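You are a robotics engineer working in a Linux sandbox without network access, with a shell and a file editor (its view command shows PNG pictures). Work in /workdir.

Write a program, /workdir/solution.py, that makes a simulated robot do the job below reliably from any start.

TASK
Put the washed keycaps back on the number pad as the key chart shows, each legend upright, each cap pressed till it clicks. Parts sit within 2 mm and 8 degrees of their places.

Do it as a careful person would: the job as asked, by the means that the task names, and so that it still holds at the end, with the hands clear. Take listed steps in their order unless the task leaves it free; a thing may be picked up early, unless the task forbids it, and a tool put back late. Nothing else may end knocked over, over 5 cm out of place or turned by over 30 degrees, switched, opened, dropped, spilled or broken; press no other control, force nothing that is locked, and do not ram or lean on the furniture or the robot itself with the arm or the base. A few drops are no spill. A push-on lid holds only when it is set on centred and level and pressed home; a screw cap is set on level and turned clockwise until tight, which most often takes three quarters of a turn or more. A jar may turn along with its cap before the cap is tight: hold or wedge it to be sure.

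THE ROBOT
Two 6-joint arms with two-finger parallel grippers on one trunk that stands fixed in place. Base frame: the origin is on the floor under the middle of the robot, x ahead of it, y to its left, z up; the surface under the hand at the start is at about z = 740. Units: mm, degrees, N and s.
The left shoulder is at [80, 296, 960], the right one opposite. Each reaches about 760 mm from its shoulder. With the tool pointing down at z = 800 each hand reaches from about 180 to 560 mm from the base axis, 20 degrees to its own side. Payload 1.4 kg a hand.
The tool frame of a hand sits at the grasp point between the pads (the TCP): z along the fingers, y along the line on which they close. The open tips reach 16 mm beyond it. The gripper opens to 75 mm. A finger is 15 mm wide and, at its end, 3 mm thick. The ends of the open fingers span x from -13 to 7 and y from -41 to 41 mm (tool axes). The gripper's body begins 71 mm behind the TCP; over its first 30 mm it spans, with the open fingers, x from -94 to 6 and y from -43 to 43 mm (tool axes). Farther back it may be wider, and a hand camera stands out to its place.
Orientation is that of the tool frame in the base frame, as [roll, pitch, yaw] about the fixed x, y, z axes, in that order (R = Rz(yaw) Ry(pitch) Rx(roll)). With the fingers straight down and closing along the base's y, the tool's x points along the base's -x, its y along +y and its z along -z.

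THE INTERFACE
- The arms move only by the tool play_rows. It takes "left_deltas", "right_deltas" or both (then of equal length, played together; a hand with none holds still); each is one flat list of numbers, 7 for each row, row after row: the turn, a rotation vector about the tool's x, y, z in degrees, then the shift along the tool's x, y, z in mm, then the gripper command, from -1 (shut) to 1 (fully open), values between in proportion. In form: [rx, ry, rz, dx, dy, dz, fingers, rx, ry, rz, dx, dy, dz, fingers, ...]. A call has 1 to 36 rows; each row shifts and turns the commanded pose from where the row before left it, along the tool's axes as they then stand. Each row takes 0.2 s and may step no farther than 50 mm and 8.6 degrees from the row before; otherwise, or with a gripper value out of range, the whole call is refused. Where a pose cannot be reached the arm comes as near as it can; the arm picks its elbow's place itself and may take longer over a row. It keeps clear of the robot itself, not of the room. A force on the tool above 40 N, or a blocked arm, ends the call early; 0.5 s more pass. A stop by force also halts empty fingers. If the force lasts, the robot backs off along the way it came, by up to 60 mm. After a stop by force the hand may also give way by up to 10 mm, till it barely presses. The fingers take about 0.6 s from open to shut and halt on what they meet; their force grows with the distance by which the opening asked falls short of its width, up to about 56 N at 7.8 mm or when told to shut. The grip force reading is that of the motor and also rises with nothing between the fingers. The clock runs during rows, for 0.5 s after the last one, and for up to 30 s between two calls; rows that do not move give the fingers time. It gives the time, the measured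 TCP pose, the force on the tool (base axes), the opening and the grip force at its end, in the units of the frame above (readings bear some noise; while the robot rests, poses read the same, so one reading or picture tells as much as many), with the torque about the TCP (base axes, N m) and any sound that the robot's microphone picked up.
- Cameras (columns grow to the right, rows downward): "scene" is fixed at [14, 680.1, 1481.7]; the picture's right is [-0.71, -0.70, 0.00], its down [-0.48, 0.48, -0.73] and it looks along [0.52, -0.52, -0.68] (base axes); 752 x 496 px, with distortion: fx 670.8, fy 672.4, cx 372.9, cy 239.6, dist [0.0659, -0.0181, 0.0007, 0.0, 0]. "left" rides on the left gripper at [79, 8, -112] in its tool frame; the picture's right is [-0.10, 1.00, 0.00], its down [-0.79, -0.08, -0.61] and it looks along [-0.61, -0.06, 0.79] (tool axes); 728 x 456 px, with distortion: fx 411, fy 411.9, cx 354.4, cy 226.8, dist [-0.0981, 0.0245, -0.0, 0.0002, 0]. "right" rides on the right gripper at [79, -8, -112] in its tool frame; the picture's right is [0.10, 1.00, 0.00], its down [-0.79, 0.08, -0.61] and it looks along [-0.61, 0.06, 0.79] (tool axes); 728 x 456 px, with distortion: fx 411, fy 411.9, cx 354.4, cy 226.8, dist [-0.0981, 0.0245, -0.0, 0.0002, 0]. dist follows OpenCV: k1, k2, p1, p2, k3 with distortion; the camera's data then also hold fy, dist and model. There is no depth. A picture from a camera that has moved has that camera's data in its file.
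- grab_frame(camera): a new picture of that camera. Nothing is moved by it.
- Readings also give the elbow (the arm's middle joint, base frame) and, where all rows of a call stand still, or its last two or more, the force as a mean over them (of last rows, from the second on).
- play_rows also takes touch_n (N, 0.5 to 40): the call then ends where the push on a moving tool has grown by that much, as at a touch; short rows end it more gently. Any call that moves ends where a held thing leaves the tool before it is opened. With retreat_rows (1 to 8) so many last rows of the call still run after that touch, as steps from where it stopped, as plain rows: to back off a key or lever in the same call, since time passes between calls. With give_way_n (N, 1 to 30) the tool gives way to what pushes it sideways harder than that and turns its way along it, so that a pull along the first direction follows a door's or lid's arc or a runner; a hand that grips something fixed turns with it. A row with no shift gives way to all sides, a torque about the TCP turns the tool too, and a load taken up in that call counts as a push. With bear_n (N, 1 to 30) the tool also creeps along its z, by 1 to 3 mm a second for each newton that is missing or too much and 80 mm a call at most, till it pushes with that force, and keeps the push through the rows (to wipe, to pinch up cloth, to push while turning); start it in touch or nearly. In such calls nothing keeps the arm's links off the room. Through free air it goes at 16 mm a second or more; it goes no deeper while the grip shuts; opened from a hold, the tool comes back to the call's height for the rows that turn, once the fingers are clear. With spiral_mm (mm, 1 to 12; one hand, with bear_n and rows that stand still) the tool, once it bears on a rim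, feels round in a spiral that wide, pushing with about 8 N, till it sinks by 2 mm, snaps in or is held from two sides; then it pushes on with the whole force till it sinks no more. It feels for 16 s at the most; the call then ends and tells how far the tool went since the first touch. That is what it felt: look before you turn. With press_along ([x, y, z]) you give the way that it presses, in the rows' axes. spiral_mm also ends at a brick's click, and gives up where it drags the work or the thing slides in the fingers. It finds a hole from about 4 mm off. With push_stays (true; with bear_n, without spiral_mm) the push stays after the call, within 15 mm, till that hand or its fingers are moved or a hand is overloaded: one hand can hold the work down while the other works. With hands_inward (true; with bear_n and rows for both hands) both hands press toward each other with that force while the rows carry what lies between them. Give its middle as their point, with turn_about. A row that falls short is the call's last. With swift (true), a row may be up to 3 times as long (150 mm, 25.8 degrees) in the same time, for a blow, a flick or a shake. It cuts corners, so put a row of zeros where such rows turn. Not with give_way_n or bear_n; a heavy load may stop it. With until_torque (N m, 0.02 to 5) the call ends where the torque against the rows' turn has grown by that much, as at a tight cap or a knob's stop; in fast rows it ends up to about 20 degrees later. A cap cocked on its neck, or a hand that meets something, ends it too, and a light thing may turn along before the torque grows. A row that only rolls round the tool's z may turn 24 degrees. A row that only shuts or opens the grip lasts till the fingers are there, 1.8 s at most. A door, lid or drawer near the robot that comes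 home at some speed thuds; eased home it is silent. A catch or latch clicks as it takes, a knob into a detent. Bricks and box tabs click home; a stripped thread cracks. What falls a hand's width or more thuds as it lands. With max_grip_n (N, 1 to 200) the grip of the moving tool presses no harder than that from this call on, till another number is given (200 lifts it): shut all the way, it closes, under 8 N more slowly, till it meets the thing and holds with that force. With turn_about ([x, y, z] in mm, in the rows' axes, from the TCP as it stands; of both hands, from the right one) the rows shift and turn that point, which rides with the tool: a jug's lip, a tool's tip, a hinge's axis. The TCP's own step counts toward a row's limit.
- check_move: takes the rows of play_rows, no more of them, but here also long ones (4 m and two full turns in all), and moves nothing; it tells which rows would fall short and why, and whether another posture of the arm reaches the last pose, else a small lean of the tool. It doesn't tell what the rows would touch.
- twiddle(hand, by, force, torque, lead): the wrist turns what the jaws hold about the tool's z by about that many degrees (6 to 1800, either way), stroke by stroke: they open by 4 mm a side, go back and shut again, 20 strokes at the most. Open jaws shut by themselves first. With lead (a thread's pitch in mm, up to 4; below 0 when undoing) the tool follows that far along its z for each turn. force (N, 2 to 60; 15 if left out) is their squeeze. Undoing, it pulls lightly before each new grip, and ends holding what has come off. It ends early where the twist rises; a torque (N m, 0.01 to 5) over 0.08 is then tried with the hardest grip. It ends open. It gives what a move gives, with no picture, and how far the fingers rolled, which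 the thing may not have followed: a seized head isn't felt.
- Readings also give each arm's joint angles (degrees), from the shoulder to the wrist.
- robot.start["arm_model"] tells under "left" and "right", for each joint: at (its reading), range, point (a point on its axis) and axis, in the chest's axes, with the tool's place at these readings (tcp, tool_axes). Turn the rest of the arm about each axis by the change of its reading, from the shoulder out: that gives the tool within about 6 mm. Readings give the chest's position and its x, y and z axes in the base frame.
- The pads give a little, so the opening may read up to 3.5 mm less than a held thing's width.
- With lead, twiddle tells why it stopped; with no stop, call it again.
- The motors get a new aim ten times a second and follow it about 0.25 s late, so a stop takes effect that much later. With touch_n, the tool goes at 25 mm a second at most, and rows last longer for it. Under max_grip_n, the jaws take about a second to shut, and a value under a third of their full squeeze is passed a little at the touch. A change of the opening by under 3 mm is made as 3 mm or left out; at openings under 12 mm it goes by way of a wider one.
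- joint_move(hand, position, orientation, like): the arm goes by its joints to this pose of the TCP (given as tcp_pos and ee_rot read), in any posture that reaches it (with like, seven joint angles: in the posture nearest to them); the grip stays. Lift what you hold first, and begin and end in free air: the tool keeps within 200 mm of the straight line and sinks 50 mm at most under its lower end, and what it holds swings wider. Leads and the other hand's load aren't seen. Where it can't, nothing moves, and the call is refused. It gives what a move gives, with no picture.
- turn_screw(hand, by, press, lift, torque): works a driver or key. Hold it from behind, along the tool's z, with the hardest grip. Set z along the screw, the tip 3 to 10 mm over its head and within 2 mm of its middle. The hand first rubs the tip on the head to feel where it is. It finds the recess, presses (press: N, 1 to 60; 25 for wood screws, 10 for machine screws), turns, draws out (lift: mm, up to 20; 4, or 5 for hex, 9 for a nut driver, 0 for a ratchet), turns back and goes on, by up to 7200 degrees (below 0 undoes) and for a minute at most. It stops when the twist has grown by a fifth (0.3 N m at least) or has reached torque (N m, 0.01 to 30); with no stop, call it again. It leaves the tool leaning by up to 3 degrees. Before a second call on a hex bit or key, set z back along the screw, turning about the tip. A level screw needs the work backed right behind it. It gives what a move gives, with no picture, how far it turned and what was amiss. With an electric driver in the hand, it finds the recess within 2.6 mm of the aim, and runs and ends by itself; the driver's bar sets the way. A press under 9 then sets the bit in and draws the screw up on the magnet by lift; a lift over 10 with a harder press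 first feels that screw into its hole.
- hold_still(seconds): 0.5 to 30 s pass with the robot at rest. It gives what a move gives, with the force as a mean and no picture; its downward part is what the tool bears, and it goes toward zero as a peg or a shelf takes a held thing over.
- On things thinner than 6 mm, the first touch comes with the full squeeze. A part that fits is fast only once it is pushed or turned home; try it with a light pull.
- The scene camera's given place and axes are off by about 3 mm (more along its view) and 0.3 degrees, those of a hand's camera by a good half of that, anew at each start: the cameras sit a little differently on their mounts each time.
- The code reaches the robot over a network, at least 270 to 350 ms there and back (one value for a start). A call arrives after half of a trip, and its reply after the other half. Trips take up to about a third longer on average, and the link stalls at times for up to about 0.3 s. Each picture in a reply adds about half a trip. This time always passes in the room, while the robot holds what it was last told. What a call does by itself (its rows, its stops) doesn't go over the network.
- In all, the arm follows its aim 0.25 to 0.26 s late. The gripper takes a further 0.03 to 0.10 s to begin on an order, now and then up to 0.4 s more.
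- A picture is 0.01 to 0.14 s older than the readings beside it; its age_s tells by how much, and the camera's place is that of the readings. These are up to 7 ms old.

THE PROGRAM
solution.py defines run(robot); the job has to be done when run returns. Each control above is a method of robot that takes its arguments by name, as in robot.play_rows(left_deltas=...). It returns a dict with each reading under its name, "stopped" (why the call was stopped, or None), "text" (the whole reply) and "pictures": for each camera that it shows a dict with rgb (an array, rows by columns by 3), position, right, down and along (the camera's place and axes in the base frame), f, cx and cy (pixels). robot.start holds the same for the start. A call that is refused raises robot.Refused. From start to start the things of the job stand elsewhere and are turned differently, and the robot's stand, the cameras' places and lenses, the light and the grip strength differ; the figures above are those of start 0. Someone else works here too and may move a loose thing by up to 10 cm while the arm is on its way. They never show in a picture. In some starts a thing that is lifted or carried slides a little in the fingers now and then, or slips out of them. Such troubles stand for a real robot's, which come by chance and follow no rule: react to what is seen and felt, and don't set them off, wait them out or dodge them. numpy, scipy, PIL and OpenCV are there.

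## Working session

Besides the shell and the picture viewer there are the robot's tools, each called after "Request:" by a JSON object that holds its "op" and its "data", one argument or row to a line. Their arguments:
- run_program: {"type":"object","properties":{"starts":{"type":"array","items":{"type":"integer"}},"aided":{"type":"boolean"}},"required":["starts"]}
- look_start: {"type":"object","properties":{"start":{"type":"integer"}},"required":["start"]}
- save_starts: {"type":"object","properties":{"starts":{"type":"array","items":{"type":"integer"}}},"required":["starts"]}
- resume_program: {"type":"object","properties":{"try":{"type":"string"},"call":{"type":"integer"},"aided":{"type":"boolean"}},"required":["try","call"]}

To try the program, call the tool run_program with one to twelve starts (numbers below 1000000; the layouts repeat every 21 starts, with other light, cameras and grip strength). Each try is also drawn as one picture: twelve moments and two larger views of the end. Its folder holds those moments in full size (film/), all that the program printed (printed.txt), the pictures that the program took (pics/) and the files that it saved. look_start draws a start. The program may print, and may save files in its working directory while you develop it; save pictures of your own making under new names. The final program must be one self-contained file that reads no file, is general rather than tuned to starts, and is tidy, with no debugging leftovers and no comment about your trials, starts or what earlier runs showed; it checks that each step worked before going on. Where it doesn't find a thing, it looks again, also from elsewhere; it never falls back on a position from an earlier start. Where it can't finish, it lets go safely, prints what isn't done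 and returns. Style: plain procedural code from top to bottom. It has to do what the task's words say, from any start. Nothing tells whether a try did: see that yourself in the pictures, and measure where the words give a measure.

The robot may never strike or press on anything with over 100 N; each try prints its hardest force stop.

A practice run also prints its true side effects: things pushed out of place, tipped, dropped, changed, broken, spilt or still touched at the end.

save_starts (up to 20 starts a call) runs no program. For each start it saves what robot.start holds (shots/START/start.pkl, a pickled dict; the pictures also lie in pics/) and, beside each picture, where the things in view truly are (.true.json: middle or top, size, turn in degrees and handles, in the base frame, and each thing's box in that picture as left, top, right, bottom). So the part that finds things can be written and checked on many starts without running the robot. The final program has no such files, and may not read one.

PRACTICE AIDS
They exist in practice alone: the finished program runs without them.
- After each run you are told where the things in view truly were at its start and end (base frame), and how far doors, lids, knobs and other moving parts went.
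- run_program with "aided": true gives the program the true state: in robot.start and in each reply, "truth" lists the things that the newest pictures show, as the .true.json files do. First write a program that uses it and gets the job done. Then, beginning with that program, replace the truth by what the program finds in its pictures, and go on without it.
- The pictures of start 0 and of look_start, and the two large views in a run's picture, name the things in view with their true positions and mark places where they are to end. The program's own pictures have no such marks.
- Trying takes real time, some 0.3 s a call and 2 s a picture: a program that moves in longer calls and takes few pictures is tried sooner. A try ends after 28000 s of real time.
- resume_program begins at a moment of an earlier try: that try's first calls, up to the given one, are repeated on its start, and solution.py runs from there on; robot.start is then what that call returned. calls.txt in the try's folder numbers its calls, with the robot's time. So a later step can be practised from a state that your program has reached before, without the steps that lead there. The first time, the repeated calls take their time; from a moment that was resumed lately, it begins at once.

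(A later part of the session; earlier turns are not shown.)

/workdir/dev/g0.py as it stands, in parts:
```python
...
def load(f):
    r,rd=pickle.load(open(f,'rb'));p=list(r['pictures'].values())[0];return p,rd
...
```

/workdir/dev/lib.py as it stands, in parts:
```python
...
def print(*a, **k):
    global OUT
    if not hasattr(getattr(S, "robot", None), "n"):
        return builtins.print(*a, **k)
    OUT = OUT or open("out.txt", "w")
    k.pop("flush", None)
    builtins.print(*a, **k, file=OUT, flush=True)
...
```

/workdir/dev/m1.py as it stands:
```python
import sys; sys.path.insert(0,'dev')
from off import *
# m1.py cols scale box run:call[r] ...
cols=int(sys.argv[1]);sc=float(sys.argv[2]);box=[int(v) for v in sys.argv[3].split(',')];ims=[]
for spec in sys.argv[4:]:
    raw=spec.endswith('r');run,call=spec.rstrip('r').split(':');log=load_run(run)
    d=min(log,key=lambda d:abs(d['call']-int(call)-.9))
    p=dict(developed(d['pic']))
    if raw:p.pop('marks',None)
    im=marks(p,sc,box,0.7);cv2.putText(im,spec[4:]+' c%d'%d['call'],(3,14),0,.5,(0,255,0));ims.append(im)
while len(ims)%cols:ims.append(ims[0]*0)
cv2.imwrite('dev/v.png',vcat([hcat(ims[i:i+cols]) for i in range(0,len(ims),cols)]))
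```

```bash
cd /workdir; python3 dev/s3.py runs/033_start{0,4,7,10,11,15,3,13,16,19,14,17} | cut -c1-700
```

```text
== runs/033_start0 calls 520 search E6 [-] [*] [/] 
Num #87:635,254,746/t0 hv(l,0,28) a G6.2/4.5 R DOWN R [Num] [+] (9) [9] [8] (7) 
7 #217:479,-5,746/t0 hv(l,180,28) a a G8.5/8.3 R o o c20 OK [6] (5) [5] (4) 
4 #318:482,297,746/t0 hv(l,90,28) a G8.3/7.3 R a G10.0/9.7 R o o OK [Enter] 
3 #364:542,310,746/t0 hv(l,270,28) a G8.5/7.8 R a G8.9/8.8 R o o OK [2] 
1 #412:352,258,746/t0 hv(l,0,28) a G8.2/7.7 R a G9.3/9.3 R o o OK 
. #441: hv(l,270,32) a a G8.4/8.7 R R o R o NOT DOWN R [.] 
0 #495:399,227,746/t0 hv(l,0,28) a G8.4/8.1 R o o c20 OK 
END 17 [] {} 
== runs/033_start4 calls 832 search E17 
- #45:372,-184,746/t0 hv(r,0,36) a a G9.2/8.7 R o o NOT o o OK 
* #82:535,205,746/t0 hv(l,270,20) lose E1 
* #87:591,152,746/t0 hv(l,270,35) a a G6.3/3.3 R DOWN R [*] 
/ #131:331,266,746/t0 hv(l,0,32) a G9.7/10.5 R R DOWN R [/] 
Num #170:687,328,746/t0 hv(l,0,48) a*4 G7.1/5.5 R DOWN R [Num] [+] 
9 #254:474,-54,746/t0 hv(r,90,32) hv(r,270,20) a G5.8/4.8 R DOWN [9] (8) [8] (7) [7] (6) 
6 #397:482,150,746/t0 hv(l,90,28) a a G8.3/8.0 R a G8.8/8.7 R o o OK 
5 #435:475,-123,746/t0 hv(r,90,36) a G8.3/8.0 R a G8.9/8.6 R o o OK 
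4 #463:310,80,746/t0 hv(l,180,28) a G9.0/7.9 R R DOWN R 
4 #481:393,61,746/t0 hv(l,0,28) a a G8.4/8.6 R o o OK ng(Enter) 
3 #505:523,-83,746/t0 hv(r,0,28) a G9.4/10.4 R o*3 OK ng(Enter) 
2 #531:478,-198,746/t0 hv(r,270,20) a G7.5/7.1 R DOWN R ng(Enter) 
2 #546:479,-59,746/t0 hv(l,180,28) a G8.4/7.9 R o o OK ng(Enter) 
1 #570:346,381,746/t0 hv(l,270,28) a G9.1/8.6 R o o OK ng(Enter) 
. #590: hv(l,270,28) a G8.3/7.9 R o o OK ng(Enter) 
0 #610:575,-126,746/t0 hv(r,90,-20) a G10.1/7.1 R DOWN R ng(Enter) 
0 #625:393,-118,746/t0 hv(l,0,28) lose a G9.2/8.3 R o*3 c20 OK ng(Enter) E1 ng(Enter) E1 ng(Enter) E1 ng(Enter) E1 ng(Enter) E1 ng(Enter) E1 ng(Enter) E1 ng(Enter) E1 ng(Enter) E1 ng(Enter) E1 ng(Enter) E1 ng(Enter) E1 ng(Enter) E1 ng(Enter) E1 ng(Enter) E1 ng(Enter) E1 ng(Enter) E1 ng(Enter) E1 ng(Enter) E1 ng(Enter) E1 ng(Enter) E1 ng(Enter) E1 ng(Enter) E1 ng(Enter) E1 ng(Enter) E1 ng(Enter) E1 ng(Enter) E1 ng(Enter) E1 ng(Enter) E1 ng(Enter) E1 ng(Enter) E1 ng(Enter) E1 ng(Enter) E1 ng(Enter) E1 ng(Enter) E1 ng(Enter) E1 ng(Enter) E1 ng(Enter) E1 ng(Enter) E1 ng(Enter) E1 ng(Enter) E1 ng(Enter) E1 ng(Enter) E1 ng(Enter) E1 ng(Enter) E1 ng(Enter) E1 ng(Enter) ng(Enter) E1 ng(Enter) E1 ng(
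END 16 ['Enter'] {'*': 3} 
== runs/033_start7 calls 577 search E7 (-) [-] [*] [/] (Num) 
Num #122:484,241,746/t0 hv(l,90,28) a a G8.7/7.0 R a G10.7/10.0 R a G10.1/8.1 R o*3 OK [+] [9] (8) 
8 #218:330,212,746/t0 hv(l,90,28) a G9.5/10.0 R o o c20 OK ng(7) 
6 #239:518,-19,746/t0 hv(l,270,28) a a G9.0/9.0 R o o OK ng(7) 
5 #263: hv(r,0,41) a G6.1/6.0 R DOWN R ng(7) 
5 #280:424,89,746/t0 hv(l,180,28) a G8.8/9.0 R o o OK ng(7) 
4 #303:468,394,746/t0 hv(l,270,28) a G8.6/9.1 R o o OK ng(7) 
Enter #324:487,48,746/t0 hv(l,0,28) a G8.7/9.0 R o o OK ng(7) 
3 #344:360,77,746/t0 hv(l,270,28) a G9.5/9.0 R o o OK ng(7) 
2 #363:509,369,746/t0 hv(l,270,20) a G6.3/5.0 R DOWN ng(7) 
2 #379:481,300,746/t0 hv(l,180,28) a G9.8/9.0 R o o OK ng(7) 
1 #399:627,416,746/t0 hv(l,0,28) a G5.0/4.0 R DOWN R ng(7) 
1 #413:481,241,746/t0 hv(l,270,28) a G8.3/8.0 R o o OK ng(7) 
. #436:588,-141,746/t0 hv(r,270,28) a G5.4/5.0 R DOWN ng(7) 
. #451: hv(l,0,28) a G9.0/9.0 R o o OK ng(7) 
0 #472:400,215,746/t0 hv(l,180,28) a G8.5/8.7 R o*3 OK ng(7) 
RAKE#498(7 744,-96,746/t0) 
RAKE#502(7 744,-96,746/t0) lose ng(7) 
RAKE#512(7 742,-96,746/t0) 
RAKE#516(7 742,-96,746/t0) lose ng(7) 
RAKE#526(7 715,-99,746/t0) 
RAKE#529(7 715,-99,746/t0) lose (7) [7] 
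END 17 [] {'7': 5} 
== runs/033_start10 calls 605 search E7 
- #24:427,-74,746/t0 hv(r,0,32) a G9.7/10.0 R o*4 STOP c20 OK (*) [*] 
/ #106:372,14,746/t0 hv(l,0,28) lose a a G9.5/9.9 R o o OK 
Num #127:578,143,746/t0 hv(l,270,35) a G6.1/4.5 R DOWN R 
Num #141:482,147,746/t0 hv(l,180,28) a G8.1/7.5 R a G9.5/8.8 R o o R o OK (+) [+] [9] (8) [8] [7] (6) [6] [5] (4) [4] [Enter] (3) [3] (2) [2] [1] (.) [.] 
0 #578:382,65,746/t0 hv(r,0,28) a G9.1/9.1 R o o c20 OK 
END 17 [] {} 
== runs/033_start11 calls 585 search E5 [-] 
* #42:455,338,746/t0 hv(l,180,20) lose [*] [/] [Num] (+) [+] (9) [9] (8) [8] (7) [7] (6) [6] [5] [4] 
Enter #348:583,384,746/t0 hv(l,0,28) a a G9.7/9.5 R R o*3 c20 OK (3) [3] 
2 #423:701,334,746/t0 hv(l,0,36) hv(l,0,48) a a G5.0/4.2 R DOWN R [2] (1) 
1 #489:450,151,746/t0 hv(l,180,28) a G9.2/7.7 R a G10.0/9.5 R o o OK (.) [.] 
0 #555:499,-166,746/t0 hv(r,180,28) a G9.1/9.1 R o*3 c20 OK 
END 17 [] {} 
== runs/033_start15 calls 815 search E7 (-) [-] 
* #71:550,269,746/t0 hv(l,0,20) a a G4.5/3.7 R DOWN R [*] 
Num #111:300,334,746/t0 hv(l,270,20) a G8.9/8.2 R o*5 lose OK ng(/) 
+ #138:300,27,746/t0 hv(r,0,36) a G8.3/9.0 R o o OK ng(/) 
9 #160:463,-44,746/t0 hv(r,0,36) a G9.9/9.9 R DOWN ng(/) 
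9 #177:480,2,746/t0 hv(l,0,28) a a G8.8/9.0 R o*4 OK ng(/) 
8 #206:678,372,746/t0 hv(l,270,45) a G6.5/5.5 R DOWN ng(/) 
8 #224:483,210,746/t0 hv(l,0,28) a a G8.8/8.3 R o*3 OK ng(/) 
7 #248:464,270,746/t0 hv(l,0,20) a G6.4/5.4 R DOWN ng(/) 
7 #263:483,211,746/t0 hv(l,90,28) lose a a G8.8/9.0 R o o OK ng(/) 
6 #290:359,305,746/t0 hv(l,0,20) a G5.2/3.7 R DOWN lose ng(/) 
6 #306:453,210,746/t0 hv(l,180,28) a G9.3/9.0 R o o OK ng(/) 
5 #326:367,91,746/t0 hv(r,90,20) a G7.1/6.5 R DOWN ng(/) 
5 #342:422,90,746/t0 hv(l,90,28) a a G8.8/8.2 R o*3 OK ng(/) 
4 #370:378,255,746/t0 hv(l,62,20) a G7.3/6.5 R DOWN lose ng(/) 
4 #385:419,211,746/t0 hv(l,0,28) a G9.7/9.9 R o o OK ng(/) 
Enter #408:512,462,746/t0 hv(l,270,20) a G6.7/5.1 R DOWN ng(/) 
Enter #424:480,330,746/t0 hv(l,180,28) a G9.5/9.9 R o o OK ng(/) 
3 #444:520,-42,746/t0 hv(r,0,20) a a G4.5/3.0 R DOWN ng(/) 
3 #462:483,0,746/t0 hv(l,180,28) a a G8.2/8.2 R o o OK ng(/) 
2 #486:337,154,746/t0 hv(l,0,28) ! a G9.3/8.2 R search DOWN search search ng(/) 
2 #505:359,152,746/t0 hv(l,0,24) a G9.3/9.0 R o o OK ng(/) 
1 #526:423,-35,746/t0 hv(r,270,20) a G7.1/6.5 R DOWN ng(/) 
1 #541:422,1,746/t0 hv(l,90,28) a G8.7/9.0 R o o OK ng(/) 
. #565:563,-109,746/t0 hv(r,270,32) a a G8.1/8.3 R o o OK ng(/) 
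0 #592:586,-36,746/t0 hv(r,0,36) a a G9.5/9.3 R o o OK ng(/) 
RAKE#618(/ 783,333,746/t0) 
RAKE#621(/ 783,333,746/t0) lose ng(/) 
RAKE#630(/ 788,334,746/t0) ng(/) E1 ng(/) E1 ng(/) E1 ng(/) E1 ng(/) E1 ng(/) E1 ng(/) E1 ng(/) E1 ng(/) E1 ng(/) E1 ng(/) E1 ng(/) E1 ng(/) E1 ng(/) E1 ng(/) E1 ng(/) E1 ng(/) E1 ng(/) E1 ng(/) E1 ng(/) E1 ng(/) E1 ng(/) E1 ng(/) E1 ng(/) E1 ng(/) E1 ng(/) E1 ng(/) ng(/) E1 ng(/) E1 ng(/) E1 ng(/) E1 ng(/) E1 ng(/) E1 ng(/) E1 ng(/) E1 ng(/) E1 ng(/) E1 ng(/) E1 ng(/) E1 ng(/) E1 ng(/) E1 ng(/) E1 ng(/) E1 ng(/) E1 ng(/) E1 ng(/) E1 ng(/) E1 ng(/) E1 ng(/) E1 ng(/) E1 ng(/) E1 ng(/) E1 ng(/) E1 ng(/) E1 ng(/) E1 ng(/) E1 ng(/) E1 ng(/) E1 ng(/) E1 ng(/) E1 ng(/) E1 ng(/) E1 ng(/) E1 ng(/) E1 ng(/) E1 ng(/) E1 ng(/) E1 ng(/) E1 ng(/) E1 ng(/) E1 ng(/) E1 ng(/) E1 ng(/) E1 ng(/) E1 ng(/) E1 n
END 16 ['/'] {} 
== runs/033_start3 calls 581 search E8 (-) 
- #42:423,-29,746/t0 hv(l,90,28) a G8.2/7.7 R R DOWN R [-] (*) 
* #92:330,183,746/t0 hv(l,180,28) a G8.4/7.7 R a G9.8/9.2 R o o OK 
/ #116:435,132,746/t0 hv(l,270,28) a G9.1/9.3 R o R o OK [Num] (+) [+] [9] [8] 
7 #246:579,-160,746/t0 hv(r,0,20) lose (7) [7] (6) [6] 
5 #329:323,-33,746/t0 hv(l,0,20) hv(r,90,20) a G6.9/6.0 R DOWN 
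5 #347:394,2,746/t0 hv(l,0,28) a G9.8/9.2 R R DOWN R [5] (4) [4] [Enter] (3) [3] [2] [1] [.] 
0 #557:355,-139,746/t0 hv(r,0,28) a G8.9/9.1 R o o c20 OK 
END 17 [] {'-': 3, '7': 3, '5': 3} 
== runs/033_start13 calls 933 search E8 (-) 
- #41:425,91,746/t0 hv(l,90,28) a G9.6/8.3 R o o lose OK 
* #62:557,-35,746/t0 hv(r,0,36) a a G8.7/7.5 R a G9.5/7.5 R o o NOT o*4 OK [/] 
Num #134:341,299,746/t0 hv(l,90,20) a G6.6/5.0 R DOWN R [Num] (+) [+] 
9 #208:612,-140,746/t0 hv(r,270,45) hv(r,284,41) a*7 ng(9) 
8 #244:473,232,746/t0 hv(l,0,20) a G5.7/5.8 R DOWN ng(9) 
8 #259:481,210,746/t0 hv(l,90,28) a G8.6/8.2 R o o OK ng(9) 
7 #279:468,-18,746/t0 hv(r,270,-8) a G9.0/3.8 R DOWN R ng(9) 
7 #295:483,-60,746/t0 hv(l,90,28) a G9.3/9.5 R o o OK ng(9) 
6 #316:593,221,746/t0 hv(l,270,28) a G9.8/9.4 R o o NOT o o OK ng(9) 
5 #345:427,-29,746/t0 hv(r,0,36) a G9.1/9.5 R o o OK ng(9) 
4 #370:385,190,746/t0 hv(l,270,28) a G8.8/8.2 R o o OK ng(9) 
Enter #391:488,160,746/t0 hv(l,0,28) a G8.5/9.0 R o o OK ng(9) 
3 #412:378,144,746/t0 hv(l,270,28) a a G9.4/9.0 R o o OK ng(9) 
2 #433:438,32,746/t0 hv(r,270,20) a G6.1/4.2 R DOWN ng(9) 
2 #449:422,30,746/t0 hv(l,90,28) a G8.9/8.2 R o o OK ng(9) 
1 #471:505,334,746/t0 hv(l,0,20) a G6.6/6.2 R DOWN ng(9) 
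1 #486:484,208,746/t0 hv(l,90,28) a G9.2/9.1 R o o OK ng(9) 
. #506: hv(r,-14,41) search a search a search a search search ng(9) ng(.) 
0 #528:528,-144,746/t0 hv(r,180,28) a G9.7/9.6 R o o c20 OK ng(9) ng(.) 
RAKE#552(. ) ng(9) 
. #554: hv(r,0,36) lose*3 
9 #556:631,-145,746/t0 hv(r,270,48) lose lose E3 (9) 
9 #578:483,-59,746/t0 hv(l,180,28) a G9.0/8.2 R search DOWN search search (9) (9) 
9 #656:480,-60,746/t0 hv(l,0,32) a G8.8/8.2 R o o search OK?FT search E1 search E1 search E1 search E1 search E1 search E1 search E1 search E1 search E1 search E1 search E1 search E1 search E1 search E1 search E1 search E1 search E1 search E1 search E1 search E1 search E1 search E1 search E1 search E2 search E1 search E1 search E1 search E1 search E1 search E1 search E1 search E1 search E1 search E1 search E1 search E1 search E1 search E1 search E1 search E1 search E1 search E1 search E1 search E1 search E1 search E1 search E1 search E1 search E1 search E1 search E1 search E1 search E1 search search E1 search E1 search E1 search E1 search E1 search E1 search E1 search E1 search E1 search E1 
. #895: hv(r,0,45) a G6.5/5.7 R DOWN R 
. #911: hv(l,0,28) a G9.5/9.5 R o o search OK?FT 
END 17 [] {'9': 7, '.': 5} 
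== runs/033_start16 calls 601 search E4 (-) [-] (*) 
* #76:425,-57,746/t0 hv(l,90,28) a G8.6/7.8 R a G10.1/10.0 R o o NOT o*3 OK [/] (Num) 
Num #156:484,-58,746/t0 hv(l,180,28) a*4 G8.2/4.7 R a G10.1/10.0 R o o OK [+] (9) 
9 #241:451,150,746/t0 hv(l,90,28) a G8.5/9.1 R o*5 OK 
8 #276:344,265,746/t0 hv(l,270,20) a G6.7/3.5 R DOWN R [8] (7) 
7 #331:391,-120,746/t0 hv(l,180,28) lose a G8.3/8.4 R o o OK [6] [5] [4] 
Enter #421: hv(l,0,28) a a G8.6/8.4 R o*3 ! OK [3] [2] (1) [1] [.] 
0 #561:548,-130,746/t0 hv(r,180,32) a G9.3/7.6 R a G10.5/11.0 R a G9.2/9.5 R o o OK 
END 17 [] {} 
== runs/033_start19 calls 596 search E15 (-) [-] (*) 
* #100:483,149,746/t0 hv(l,180,28) a G9.5/9.1 R o o NOT o o OK [/] (Num) [Num] [+] (9) [9] (8) [8] (7) [7] (6) [6] 
5 #364:337,-60,746/t0 hv(r,0,36) a G8.2/7.8 R a G8.8/8.6 R o*3 OK [4] (Enter) [Enter] [3] [2] 
1 #508:533,314,746/t0 hv(l,270,28) a [1] [.] [0] 
END 17 [] {} 
== runs/033_start14 calls 733 search E19 [-] 
* #78: hv(l,270,20) lose (*) [*] [/] (Num) 
Num #157:451,301,746/t0 hv(l,180,28) a a G8.8/6.9 R a G10.5/9.4 R a G9.9/8.2 R o o OK (+) [+] [9] [8] 
7 #278:620,140,746/t0 hv(l,242,28) a G6.9/2.9 R DOWN R [7] (6) [6] [5] (4) [4] (Enter) [Enter] [3] (2) 
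2 #486:481,241,746/t0 hv(l,180,28) a G9.7/10.2 R o*3 OK ng(1) 
. #511: hv(r,0,20) a G7.0/6.2 R DOWN ng(1) 
. #528: hv(l,0,28) a G8.7/9.0 R o o OK ng(1) 
0 #552:466,54,746/t0 hv(l,0,28) a G8.6/8.3 R o o c20 OK ng(1) E1 ng(1) E1 ng(1) E1 ng(1) E1 ng(1) E1 ng(1) E1 ng(1) E1 ng(1) E1 ng(1) E1 ng(1) E1 ng(1) E1 ng(1) E1 ng(1) ng(1) E1 ng(1) E1 ng(1) E1 ng(1) E1 ng(1) E1 ng(1) E1 ng(1) E1 ng(1) E1 ng(1) E1 ng(1) E1 ng(1) E1 ng(1) E1 ng(1) E1 ng(1) E1 ng(1) E1 ng(1) E1 ng(1) E1 ng(1) E1 ng(1) E1 ng(1) E1 ng(1) E1 ng(1) E1 search search ng(1) E1 ng(1) E1 ng(1) E1 ng(1) E1 ng(1) E1 ng(1) E1 ng(1) E1 ng(1) E1 ng(1) E1 ng(1) E1 ng(1) E1 ng(1) E1 ng(1) E1 ng(1) E1 ng(1) E1 ng(1) E1 ng(1) E1 ng(1) E1 ng(1) E1 ng(1) E1 ng(1) E1 ng(1) E1 ng(1) E1 ng(1) E1 ng(1) E1 ng(1) E1 ng(1) E1 ng(1) E1 ng(1) E1 ng(1) E1 search search ng(1) E1 ng(1) E1 ng(1) E1 ng(1) E
END 16 ['1'] {'*': 3} 
== runs/033_start17 calls 846 search E20 (-) [-] (*) [*] (/) 
/ #148:423,150,746/t0 hv(l,0,28) a a G9.1/9.0 R o o R o OK (Num) [Num] 
+ #217:535,-249,746/t0 hv(r,0,32) lose E1 
+ #222:472,-262,746/t0 hv(r,0,20) hv(r,0,36) hv(r,0,28) a G6.7/6.4 R DOWN 
+ #242:420,-87,746/t0 hv(l,0,28) a*4 G8.7/8.2 R o o OK (9) [9] [8] (7) [7] 
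6 #385:722,267,746/t0 hv(l,270,48) lose E1 ng(6) 
5 #389:380,42,746/t0 hv(l,270,20) a G7.8/6.5 R DOWN ng(6) 
5 #403:421,29,746/t0 hv(l,180,28) a G9.1/8.9 R STOP DROPPED lose stray0 lose ng(6) [5] 
6 #435:722,267,746/t0 hv(l,0,48) lose ng(6) 
4 #437:486,359,746/t0 hv(l,270,20) a G6.1/4.8 R DOWN ng(6) 
4 #452:481,330,746/t0 hv(l,180,28) a a G9.7/9.0 R o o OK ng(6) 
Enter #473:477,-107,746/t0 hv(r,0,28) a G8.7/8.9 R o o OK ng(6) 
3 #506:333,44,746/t0 hv(l,180,28) a G8.6/8.2 R o o OK ng(6) 
2 #535:522,186,746/t0 hv(l,0,20) a G7.4/6.4 R DOWN ng(6) 
2 #549:482,149,746/t0 hv(l,90,28) a G9.8/8.9 R o o OK ng(6) 
1 #567:378,270,746/t0 hv(l,0,20) a G6.6/3.8 R DOWN ng(6) 
1 #582:420,208,746/t0 hv(l,90,28) a a G8.9/8.9 R o*3 OK ng(6) 
. #609: hv(l,90,28) a G8.4/8.3 R o*3 OK ng(6) 
0 #634:558,-295,746/t0 hv(r,0,32) a G8.7/8.5 R R o o c20 OK ng(6) E1 ng(6) E1 ng(6) E1 ng(6) E1 ng(6) E1 ng(6) E1 ng(6) E1 ng(6) E1 ng(6) E1 ng(6) E1 ng(6) E1 ng(6) E1 ng(6) E1 ng(6) E1 ng(6) E1 ng(6) E1 ng(6) E1 ng(6) E1 ng(6) E1 ng(6) E1 ng(6) E1 ng(6) ng(6) E1 ng(6) E1 ng(6) E1 ng(6) E1 ng(6) E1 ng(6) E1 ng(6) E1 ng(6) E1 ng(6) E1 ng(6) E1 ng(6) E1 ng(6) E1 ng(6) E1 ng(6) E1 ng(6) E1 ng(6) E1 ng(6) E1 ng(6) E1 ng(6) E1 ng(6) E1 ng(6) E1 ng(6) E1 ng(6) E1 ng(6) E1 ng(6) E1 ng(6) E1 ng(6) E1 ng(6) E1 ng(6) E1 ng(6) E1 ng(6) ng(6) E1 ng(6) E1 ng(6) E1 ng(6) E1 ng(6) E1 ng(6) E1 ng(6) E1 ng(6) E1 ng(6) E1 ng(6) E1 ng(6) E1 ng(6) E1 ng(6) E1 ng(6) E1 ng(6) E1 ng(6) E1 ng(6) E1 ng(6) E1 ng(6) E
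END 16 ['6'] {'+': 3, '5': 3} 
```

View /workdir/runs/033_start13/film.png

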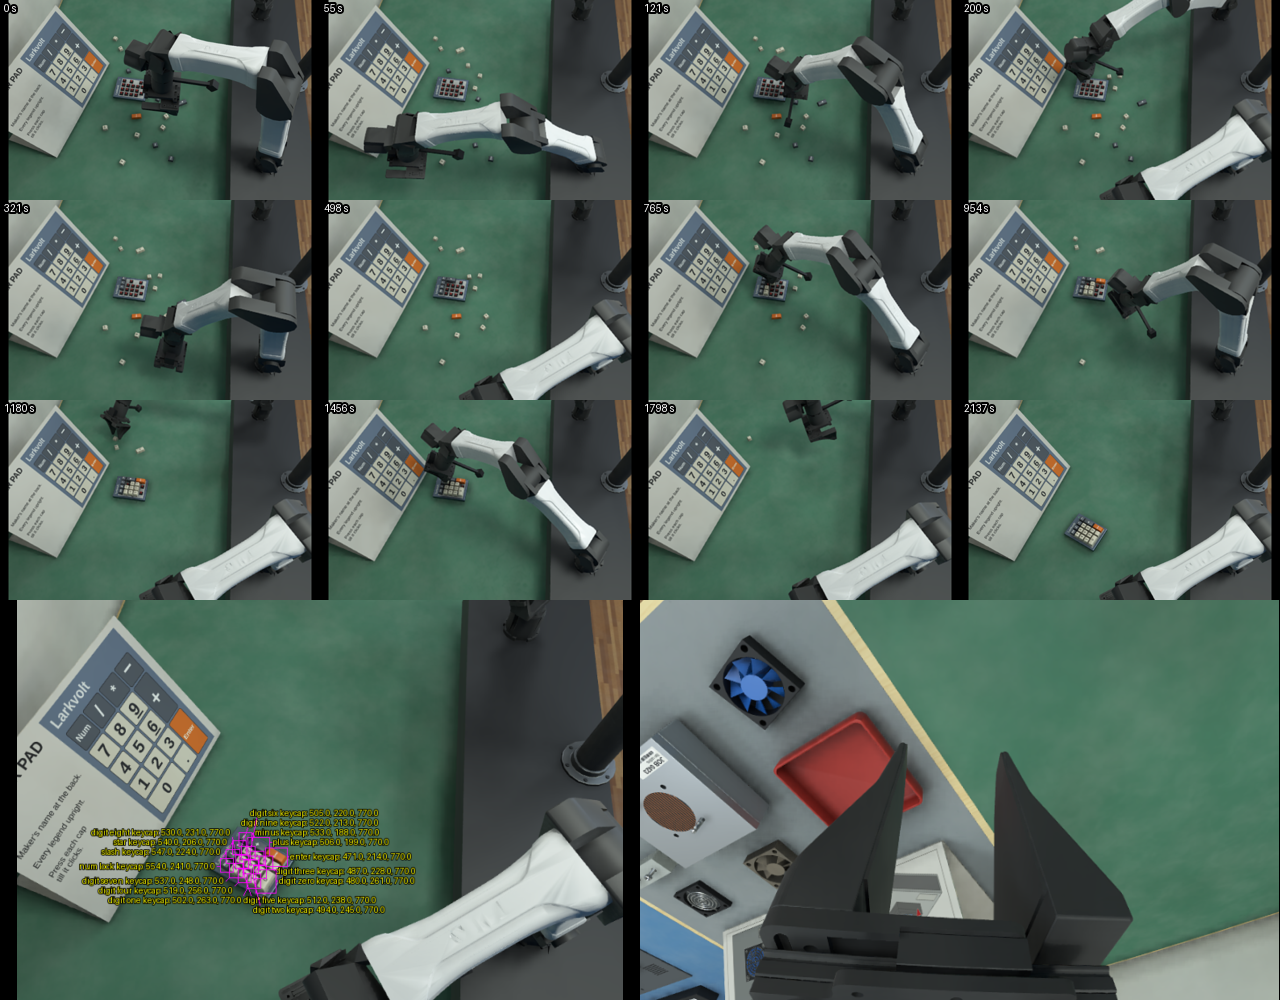

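```bash
cd /workdir && cat runs/033_start13/printed.txt | tail -5; grep -n "" runs/033_start13/out.txt | awk -F: '/CAP \./{f=1} f' | grep -v checkpoint | head -60 | cut -c1-230
```

```text
1056:CAP . time 1162 []
1057:  hover . right -14 41 cost 10.1 [ 643.33 -187.53] yaw 68 0 None
1058:   #509 t 1171 l 28 rows p [292.4, 464.2, 952.1] aim-q [ 0.04 -0.24 -0.06  0.25  0.04  0.36] F [1.5, 1.4, 0.6] w 74.9 0.1 
1059:      went [ 0.41  0.75 -1.5 ] [-0.04  0.24  0.06 -0.25 -0.04 -0.36]
1060:   #510 t 1177 r 25 rows p [632.7, -197.8, 788.9] aim-q [-0.22 -0.03 -0.76  0.18 -0.3  -0.1 ] F [-5.5, 1.4, -0.1] w 38.2 0.0 
1061:      went [-3.31  1.27 -4.58] [ 0.22  0.03  0.76 -0.18  0.3   0.1 ]
1062:      pad 0.65 257 shown 1.0 [-0.17 -0.31 -0.29  1.77 -9.98 -0.87]
1063:      reach [  0.2    0.22   1.39   1.18   5.42 -25.21]
1064:   #512 t 1180 r  8 rows p [639.2, -207.2, 758.7] aim-q [ 0.18 -0.33  0.21 -0.27 -0.09  0.12] F [-5.6, 0.3, 0.2] w 38.2 0.0 
1065:      miss [-0.18  0.33 -0.21  0.27  0.09 -0.12]
1066:      reach [ 0.04  0.09  0.08 -1.91 -0.92  2.55]
1067:   #513 t 1182 r  9 rows p [641.4, -205.4, 760.3] aim-q [ 0.07 -0.31  0.    0.55 -0.28 -0.23] F [-0.3, 1.0, 0.4] w 38.2 0.1 
1068:      miss [-0.07  0.15  0.03 -0.63  0.28  0.23]
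1069:      reach [ 0.08 -0.25  0.12 -0.11 -1.43  1.04]
1070:   #514 t 1184 r  4 rows p [639.3, -204.4, 760.1] aim-q [ 0.02 -0.06  0.09 -0.29 -0.25  0.01] F [-11.8, 0.6, 0.6] w 38.2 0.1 
1071:      reach [ 0.3  -0.27  0.02 -0.34 -0.09  1.3 ]
1072:   #515 t 1186 r  4 rows p [639.5, -203.4, 760.7] aim-q [-0.04  0.03 -0.01 -0.13 -0.17 -0.08] F [-7.1, 0.0, 1.3] w 38.2 0.0 
1073:      reach [ 0.32 -0.34 -0.02  0.27  0.12  0.75]
1074:      pad 0.42 129 shown 1.0 [ 0.84  0.1   3.17 -7.43 -4.66 -1.23]
1075:      search 0.52 161 [  0.32  -0.23   0.32 524.44  35.54 739.53]
1076:  at cap [ 0.03  0.37 -0.33] twist -1.1 lift -0.1
1077:   #517 t 1190 r  1 rows p [640.1, -203.4, 761.3] aim-q [-0.03 -0.    0.16 -0.17 -0.13 -0.04] F [-0.1, 0.1, -0.3] w 0.0 25.9 
1078:   #518 t 1191 r  1 rows p [640.1, -203.4, 761.2] aim-q [-0.03 -0.01  0.16 -0.15 -0.13 -0.04] F [-0.4, -0.8, 0.8] w 39.0 0.1 
1079:      reach [ 0.29 -0.37  0.08  0.21 -0.1  -0.14]
1080:      search 0.49 152 [  0.32  -0.34   0.44 524.55  35.68 739.54]
1081:  at cap [-6.74  7.89 -0.58] twist -1.2 lift 0.2
1082:      reach [ 0.29 -0.37  0.23 -4.16  4.38  0.33]
1083:   #520 t 1195 r  9 rows p [653.8, -199.1, 767.2] aim-q [-0.19 -0.12  0.75  0.19  0.19 -0.13] F [4.1, 1.1, 0.2] w 39.0 0.1 
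1084:      miss [ 0.19 -0.12 -0.72 -0.08 -0.19  0.13]
1085:      reach [-0.2  -0.23 -0.08  2.38 -1.31 -4.95]
1086:   #521 t 1198 r  9 rows p [649.4, -200.1, 762.6] aim-q [-0.06  0.37 -0.87  0.73  0.02 -0.21] F [2.3, -0.5, 0.3] w 39.0 0.1 
1087:      miss [ 0.06 -0.55  1.   -0.6  -0.02  0.21]
1088:      reach [-0.01  0.09  0.04  0.15  0.47 -0.62]
1089:      search 0.43 112 [ -0.95   2.98  31.71 502.95 191.11 731.09]
1090:  at cap [-0.97  1.7   1.07] twist -1.9 lift -0.0
1091:   #523 t 1201 r  1 rows p [649.2, -200.1, 762.7] aim-q [-0.04  0.31 -0.71  0.54  0.1  -0.14] F [5.4, -0.6, -0.5] w 0.0 9.5 
1092:   #524 t 1203 r  1 rows p [649.4, -200.3, 762.6] aim-q [-0.02  0.19 -0.49  0.43  0.11 -0.12] F [-1.0, 0.1, 0.2] w 39.0 0.0 
1093:      reach [ 0.02  0.08  0.92 -0.72  0.86 -0.97]
1094:      search 0.39 107 [ -4.56   2.14  21.28 516.2  170.61 732.48]
1095:   #526 t 1206 r  8 rows p [647.3, -199.9, 777.9] aim-q [-0.04 -0.86  0.38 -0.22  0.05  0.01] F [0.8, -0.2, -1.3] w 39.0 0.2 
1097:   #527 t 1212 r 27 rows p [295.6, -462.6, 953.8] aim-q [ 0.2  -0.52  0.12 -0.12  0.34  0.29] F [3.8, -3.2, 1.6] w 39.0 0.2 
1098:      went [-0.13 -0.21 -1.83] [-0.2   0.52 -0.12  0.12 -0.34 -0.29]
1099:   #528 t 1218 l 25 rows p [505.3, 102.0, 870.7] aim-q [-0.07 -0.08 -0.16 -0.04  0.05 -0.22] F [0.9, -0.1, 0.8] w 74.9 0.1 
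1100:      went [-1.29 -0.39 -1.4 ] [ 0.07  0.08  0.16  0.04 -0.05  0.22]
1101:      search 0.75 517 [  0.02  -0.19   0.02 524.6   47.36 740.15]
1102:  no grasp for 9 0 [ 631.24 -144.5 ]
1103:  no grasp for . 0 [ 657.48 -184.71]
1104:CAP 0 time 1218 [([528.0, -144.0, 746.0], 36.0, 0, [740.0, 752.0])]
1105:  hover 0 right 180 28 cost 1.8 [ 527.47 -141.79] yaw 126 0 None
1106:   #530 t 1226 l 25 rows p [292.0, 465.4, 952.2] aim-q [ 0.17 -0.49  0.18 -0.03  0.08  0.4 ] F [3.2, 1.4, 0.2] w 74.9 0.1 
1107:      went [ 0.    1.14 -1.61] [-0.17  0.49 -0.18  0.03 -0.08 -0.4 ]
1108:   #531 t 1232 r 25 rows p [526.2, -142.3, 794.6] aim-q [-0.12 -0.08 -0.28  0.03  0.42  0.05] F [-4.5, -2.0, -0.7] w 54.1 0.0 
1109:      went [-2.37  1.51 -2.17] [ 0.12  0.08  0.28 -0.03 -0.42 -0.05]
1110:      reach [ -0.08   0.15  -0.3   -4.13   0.38 -51.67]
1111:   #533 t 1236 r  8 rows p [530.7, -144.2, 764.0] aim-q [-0.07 -0.01  0.17  0.32  0.29 -0.08] F [0.7, 0.5, 0.5] w 54.1 0.1 
1112:      miss [ 0.07  0.01 -0.17 -0.32 -0.29  0.08]
1113:      reach [-0.2  -0.27  0.05 -0.73  1.91 -0.45]
1114:   #534 t 1237 r  4 rows p [527.6, -144.9, 763.7] aim-q [-0.05  0.02 -0.08 -0.06  0.4   0.11] F [-4.6, -2.3, 0.0] w 54.1 0.0 
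1115:      reach [-0.44 -0.2  -0.02 -1.72 -0.15  0.15]
1116:   #535 t 1239 r  4 rows p [528.8, -145.6, 764.0] aim-q [ 0.01  0.02 -0.03  0.    0.18 -0.29] F [-2.7, -1.6, 0.6] w 54.1 0.1 
```

```bash
cd /workdir && awk '/#656 /{f=1} f' runs/033_start13/out.txt | grep -v "checkpoint\|reach \[\|miss \[\|went" | head -64 | cut -c1-260; cat runs/033_start13/printed.txt | tail
```

```text
   #656 t 1481 l  8 rows p [481.2, -60.5, 795.0] aim-q [-0.01 -0.49  0.3   0.02 -0.08 -0.02] F [0.0, -0.2, -0.5] w 36.7 0.1 
CAP 9 time 1481 [([480.0, -60.0, 746.0], -132.0, 0, [740.0, 752.0])]
  hover 9 left 0 32 cost 0.6 [480. -60.] yaw -40 0 None
   #657 t 1484 l  9 rows p [481.0, -57.9, 796.2] aim-q [ 0.11 -0.63  0.58 -0.55  0.14  0.01] F [4.7, -3.4, -0.6] w 35.6 0.1 
      pad 0.59 220 shown 0.4 [-0.13 -0.2   0.04 -0.19 -0.51  0.86]
   #659 t 1487 l  8 rows p [479.3, -59.1, 766.9] aim-q [-0.06 -0.18  0.19 -0.63 -0.22 -0.21] F [0.5, 0.4, 0.2] w 35.6 0.0 
   #660 t 1488 l  4 rows p [479.3, -59.3, 767.0] aim-q [-0.03  0.06 -0.12 -0.49 -0.01 -0.08] F [-0.1, -0.2, 0.3] w 35.6 0.1 
   #661 t 1490 l  4 rows p [480.5, -60.7, 767.7] aim-q [-0.02 -0.04  0.11 -0.27  0.05 -0.02] F [-0.8, 1.4, -0.8] w 35.6 0.1 
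  at cap [-0.13  0.55 -0.25] twist 0.4 lift -0.2
   #663 t 1493 l  1 rows p [480.6, -60.6, 767.8] aim-q [-0.   -0.03  0.12 -0.29  0.06 -0.01] F [-0.2, 0.4, 0.1] w 14.3 22.8 
  GRIP h 8.8 felt 8.2 22.8
      moved? [1. 0.] 0.8735555 None tip [-0.13  0.    8.75] felt 8.2
      REFIT 0.94 49 turn [ 0.58 -0.16  0.  ] tip [ 0.23 -0.    8.41] excess -0.5 [0.75 0.  ] 0.88005704
   #665 t 1496 l  8 rows p [479.0, -59.0, 785.8] aim-q [ 0.02 -0.32 -0.2   0.05  0.01  0.02] F [5.4, -3.4, -0.5] w 14.8 8.2 
   #666 t 1499 l 13 rows p [540.5, 40.1, 814.4] aim-q [ 0.07 -0.03 -0.18 -0.22  0.16  0.06] F [0.5, -0.2, -0.1] w 14.8 8.2 
      pad 0.49 335 shown 0.8 [ 0.1   0.2   0.   -0.5  -1.26 -0.47]
      held (0.8955996, array([0.5, 0. ])) w 14.8
   #668 t 1502 l  8 rows p [543.2, 39.1, 808.5] aim-q [ 0.07  0.23 -0.12  0.21  0.05  0.03] F [3.2, -1.2, 0.5] w 14.8 8.8 
   #669 t 1504 l  4 rows p [543.1, 39.1, 808.5] aim-q [ 0.04 -0.01  0.05  0.16  0.    0.02] F [2.7, -1.8, -0.5] w 14.8 8.0 
      pad 0.53 349 shown 0.8 [-0.1   0.08  0.07 -0.05 -0.72 -0.5 ]
      held (0.89842826, array([0.5, 0. ])) w 14.8
   #671 t 1506 l  4 rows p [542.3, 39.2, 808.2] aim-q [ 0.02  0.05 -0.1   0.13  0.07  0.09] F [0.5, 0.8, -0.5] w 14.8 8.4 
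      pad 0.55 363 shown 0.8 [-0.08 -0.03  0.12  0.17 -0.48 -0.58]
      held (0.8910968, array([0.5, 0. ])) w 14.8
  off seat [-0.32  0.3  -0.21 -0.38  0.38 18.  ] F [0.5, 0.8, -0.5] [([543.0, 39.0, 788.0], -92.0, 1, [782.0, 795.0])]
   #673 t 1510 l 11 rows p [542.2, 38.7, 787.3] aim-q [-0.05  2.2  -0.31 -0.91  0.01 -0.  ] F [-6.5, 4.1, 4.4] w 14.3 21.0 
      pad 0.57 270 shown 0.9 [-0.02  0.01 -0.06 -0.61 -0.05 -1.13]
      held (0.90929013, array([0.5, 0. ])) w 14.3
  off seat [-0.03  0.77 -0.18 -0.24  0.12 -1.85] F [-6.5, 4.1, 4.4] [([544.0, 39.0, 768.0], -92.0, 1, [762.0, 775.0])]
   #675 t 1512 l  5 rows p [539.6, 39.0, 782.9] aim-q [-0.06  6.49  3.39  5.21 -0.95  0.02] F [0.7, -1.1, 17.4] w 14.3 21.1 ['heard: snap']
  clicked at 14
   #676 t 1514 l  5 rows p [542.4, 38.7, 786.8] aim-q [ 0.07  0.25  0.26  0.08 -0.17 -0.06] F [2.0, -1.4, 2.4] w 14.3 20.9 
   #677 t 1516 l  1 rows p [541.7, 38.0, 787.0] aim-q [-0.06  0.3   0.23  0.02 -0.27 -0.09] F [-0.9, -1.1, 0.7] w 16.1 0.1 
   #678 t 1518 l  8 rows p [531.8, 44.1, 789.3] aim-q [ 0.09 -2.87 -0.11 -0.63  0.21  0.02] F [7.5, -5.3, -6.1] w 16.1 0.0 
   #680 t 1524 l 14 rows p [503.9, 58.7, 804.4] aim-q [ 0.04 -1.58 -2.06  2.08  0.37  0.2 ] F [-1.0, 0.1, -7.3] w 18.2 0.1 
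      pad 0.14 103 shown 0.8 [ 2.39 -0.45 -0.16 -4.41 10.67 -3.96]
      search 0.12 82 [  -3.07   -1.34   29.82  506.57 -111.56  741.59]
  SEATED 9 False clicked True (0.17845152, array([ 0.5 , -0.75])) [([498.0, 61.0, 786.0], -121.0, 20, [776.0, 795.0])]
   #683 t 1531 l 11 rows p [500.1, 103.7, 844.2] aim-q [-0.03 -2.85 -1.09  0.89  0.28 -0.29] F [9.0, -4.4, -6.3] w 18.7 0.0 
      search 0.15 90 [   0.97   -2.37   30.21  508.9  -109.67  739.34]
EXPLORE left [473.39  41.52 871.1 ] worth 280 caps 3
   #686 t 1537 l  7 rows p [466.9, 44.4, 843.8] aim-q [-0.2  -2.75 -1.37  0.77  0.13  0.03] F [-0.6, 1.1, -8.7] w 18.7 0.1 
      search 0.17 85 [  -4.01   -2.7   -22.23  484.96 -127.02  742.68]
EXPLORE left [405.63  83.86 869.39] worth 213 caps 3
   #689 t 1542 l  9 rows p [410.4, 81.4, 845.3] aim-q [ 0.02 -2.43 -1.12  3.59  0.12 -0.1 ] F [4.3, -3.5, -6.9] w 18.7 0.1 
      search 0.11 66 [  3.06  -2.21  17.45 425.69 -78.65 754.69]
EXPLORE left [482.74  35.68 871.25] worth 119 caps 3
   #692 t 1549 l 13 rows p [470.3, 44.2, 842.7] aim-q [ 0.03 -2.75 -1.06 -1.41  0.28  0.14] F [2.7, -2.0, -6.3] w 18.7 0.0 
      search 0.16 100 [ -0.43   1.76 -29.7  491.37  30.55 737.64]
EXPLORE left [372.2   37.85 869.39] worth 67 caps 3
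   #695 t 1555 l 13 rows p [377.1, 34.0, 851.4] aim-q [ 0.   -1.59 -1.1   3.32  0.23  0.18] F [0.0, -0.3, -6.6] w 19.0 0.0 
      search 0.14 141 [ -0.41  -4.62  25.14 403.22  82.63 734.8 ]
EXPLORE left [441.86 -20.6  871.25] worth 58 caps 3
   #698 t 1562 l 13 rows p [430.0, -11.0, 843.1] aim-q [-0.06 -2.72 -1.01 -1.6   0.26 -0.12] F [6.1, -5.1, -6.1] w 19.0 0.0 
      search 0.17 107 [  1.14   5.66 -32.12 443.92 -22.7  747.3 ]
EXPLORE left [324.89 417.88 867.83] worth 76 caps 3
   #701 t 1572 l 25 rows p [334.9, 423.8, 846.8] aim-q [-0.03 -2.14 -0.4   4.96 -0.05  0.28] F [2.0, 2.1, -7.1] w 19.0 0.0 
      search 0.16 56 [ -1.51  -3.39 -19.58 557.91 230.26 743.51]
EXPLORE left [553.66 369.29 871.25] worth 57 caps 3
   #704 t 1579 l 14 rows p [536.0, 366.2, 846.5] aim-q [-0.17 -1.99 -1.48 -1.65  0.18 -0.32] F [-0.5, 0.1, -7.0] w 19.2 0.2 
      search 0.19 86 [  5.19  -2.29 -20.7  563.69 213.81 733.78]
EXPLORE right [ 553.66 -230.71  871.25] worth 62 caps 3
   #707 t 1586 l 16 rows p [297.7, 467.9, 941.5] aim-q [-0.02 -1.75 -0.56  2.35  0.07  0.17] F [2.5, 1.2, -5.6] w 19.2 0.0 
   #708 t 1592 r 21 rows p [549.9, -231.0, 866.8] aim-q [-0.18  0.   -0.64 -0.03  0.39  0.56] F [0.1, 0.7, -0.5] w 74.9 0.1 
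```

```bash
cd /workdir && python3 dev/m1.py 3 0.6 0,0,728,456 033_start13:511 033_start13:516 033_start13:519 033_start13:522r 033_start13:671r 033_start13:674r 033_start13:679r 033_start13:681r 033_start13:683r 033_start13:685r 033_start13:687r 033_start13:689r
```

```text
(no output)
```

View /workdir/dev/v.png

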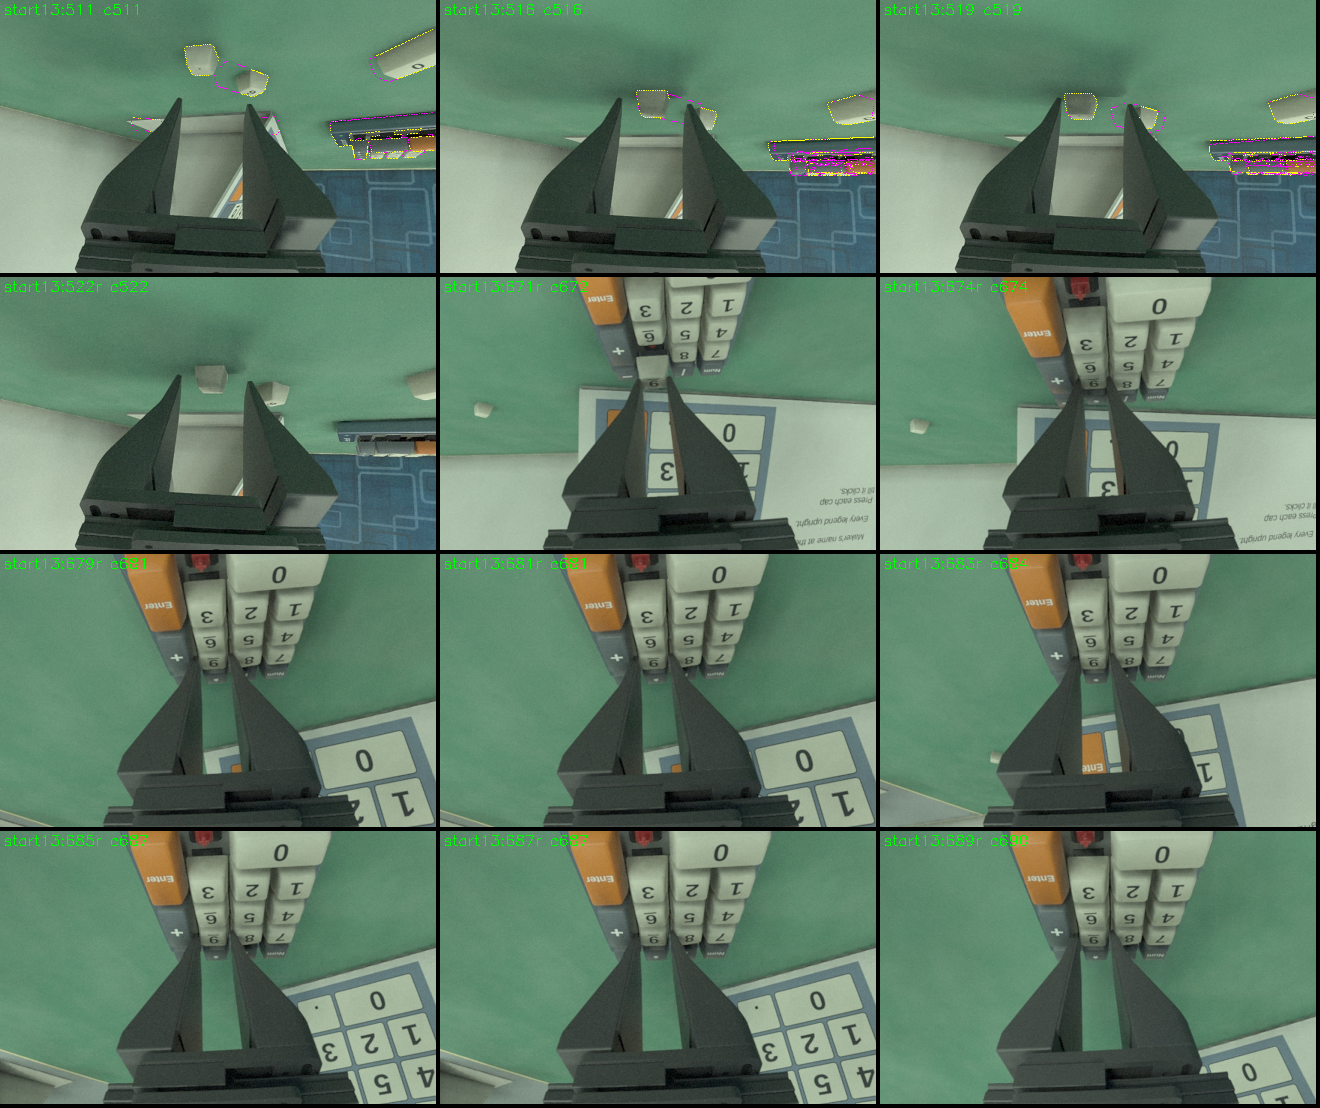

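```bash
cd /workdir && ls shots | tr '\n' ' '; python3 - <<'E'
import json,glob,numpy as np
for s in range(20):
    th={}
    for c in ['scene','left','right']:
        try:
            for t in json.load(open(f'shots/{s}/pics/000_{c}.true.json'))['things']: th[t['name']]=t
        except Exception as e: pass
    if s==0: print([n for n in th if 'keycap' not in n and 'stem' not in n]); print([t for n,t in th.items() if 'chart' in n])
    ch=[t for n,t in th.items() if 'chart' in n]
    far=[(n[:-7].replace('digit ',''),t['centre'][:2],t['yaw'],round(min(np.hypot(t['centre'][0]-60,t['centre'][1]-y) for y in (300,-300)))) for n,t in th.items() if n.endswith('keycap') and (t['centre'][0]>615)]
    print(s,[(c.get('centre'),c.get('size'),c.get('yaw')) for c in ch],far)
E
```

```text
0 1 10 11 12 13 14 15 16 17 18 19 2 3 4 5 6 7 8 9 []
[]
0 [] [('num lock', [635.0, 254.0], 15.0, 577), ('four', [642.0, 459.0], 68.0, 603)]
1 [] [('five', [639.0, -176.0], 5.0, 592)]
2 [] [('plus', [658.0, -239.0], 25.0, 601)]
3 [] [('six', [713.0, 331.0], -90.0, 654)]
4 [] [('num lock', [687.0, 328.0], 31.0, 628), ('enter', [668.0, 255.0], -56.0, 610)]
5 [] []
6 [] [('six', [625.0, 62.0], -61.0, 613)]
7 [] [('one', [627.0, 416.0], 178.0, 579)]
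8 [] [('eight', [625.0, 409.0], -60.0, 575), ('three', [634.0, 246.0], 29.0, 577), ('zero', [622.0, -6.0], 81.0, 634)]
9 [] [('num lock', [625.0, 209.0], 10.0, 572), ('minus', [632.0, 4.0], -92.0, 644), ('five', [628.0, -247.0], -10.0, 570)]
10 [] [('four', [653.0, 254.0], 159.0, 595)]
11 [] [('two', [701.0, 334.0], -83.0, 642)]
12 [] [('num lock', [633.0, 298.0], -180.0, 573), ('seven', [651.0, -200.0], 46.0, 599), ('plus', [637.0, -251.0], 103.0, 579), ('one', [642.0, 24.0], -7.0, 644)]
13 [] []
14 [] [('slash', [650.0, 358.0], 82.0, 593), ('seven', [620.0, 140.0], 172.0, 582), ('one', [722.0, 426.0], -17.0, 674), ('two', [632.0, 90.0], 139.0, 609)]
15 [] [('slash', [783.0, 333.0], 94.0, 724), ('eight', [678.0, 372.0], -9.0, 622)]
16 [] []
17 [] [('six', [722.0, 267.0], 171.0, 663)]
18 [] [('slash', [707.0, 246.0], -123.0, 649), ('five', [623.0, -173.0], -85.0, 577)]
19 [] [('four', [620.0, 218.0], -67.0, 566), ('six', [634.0, 54.0], 106.0, 624)]
```

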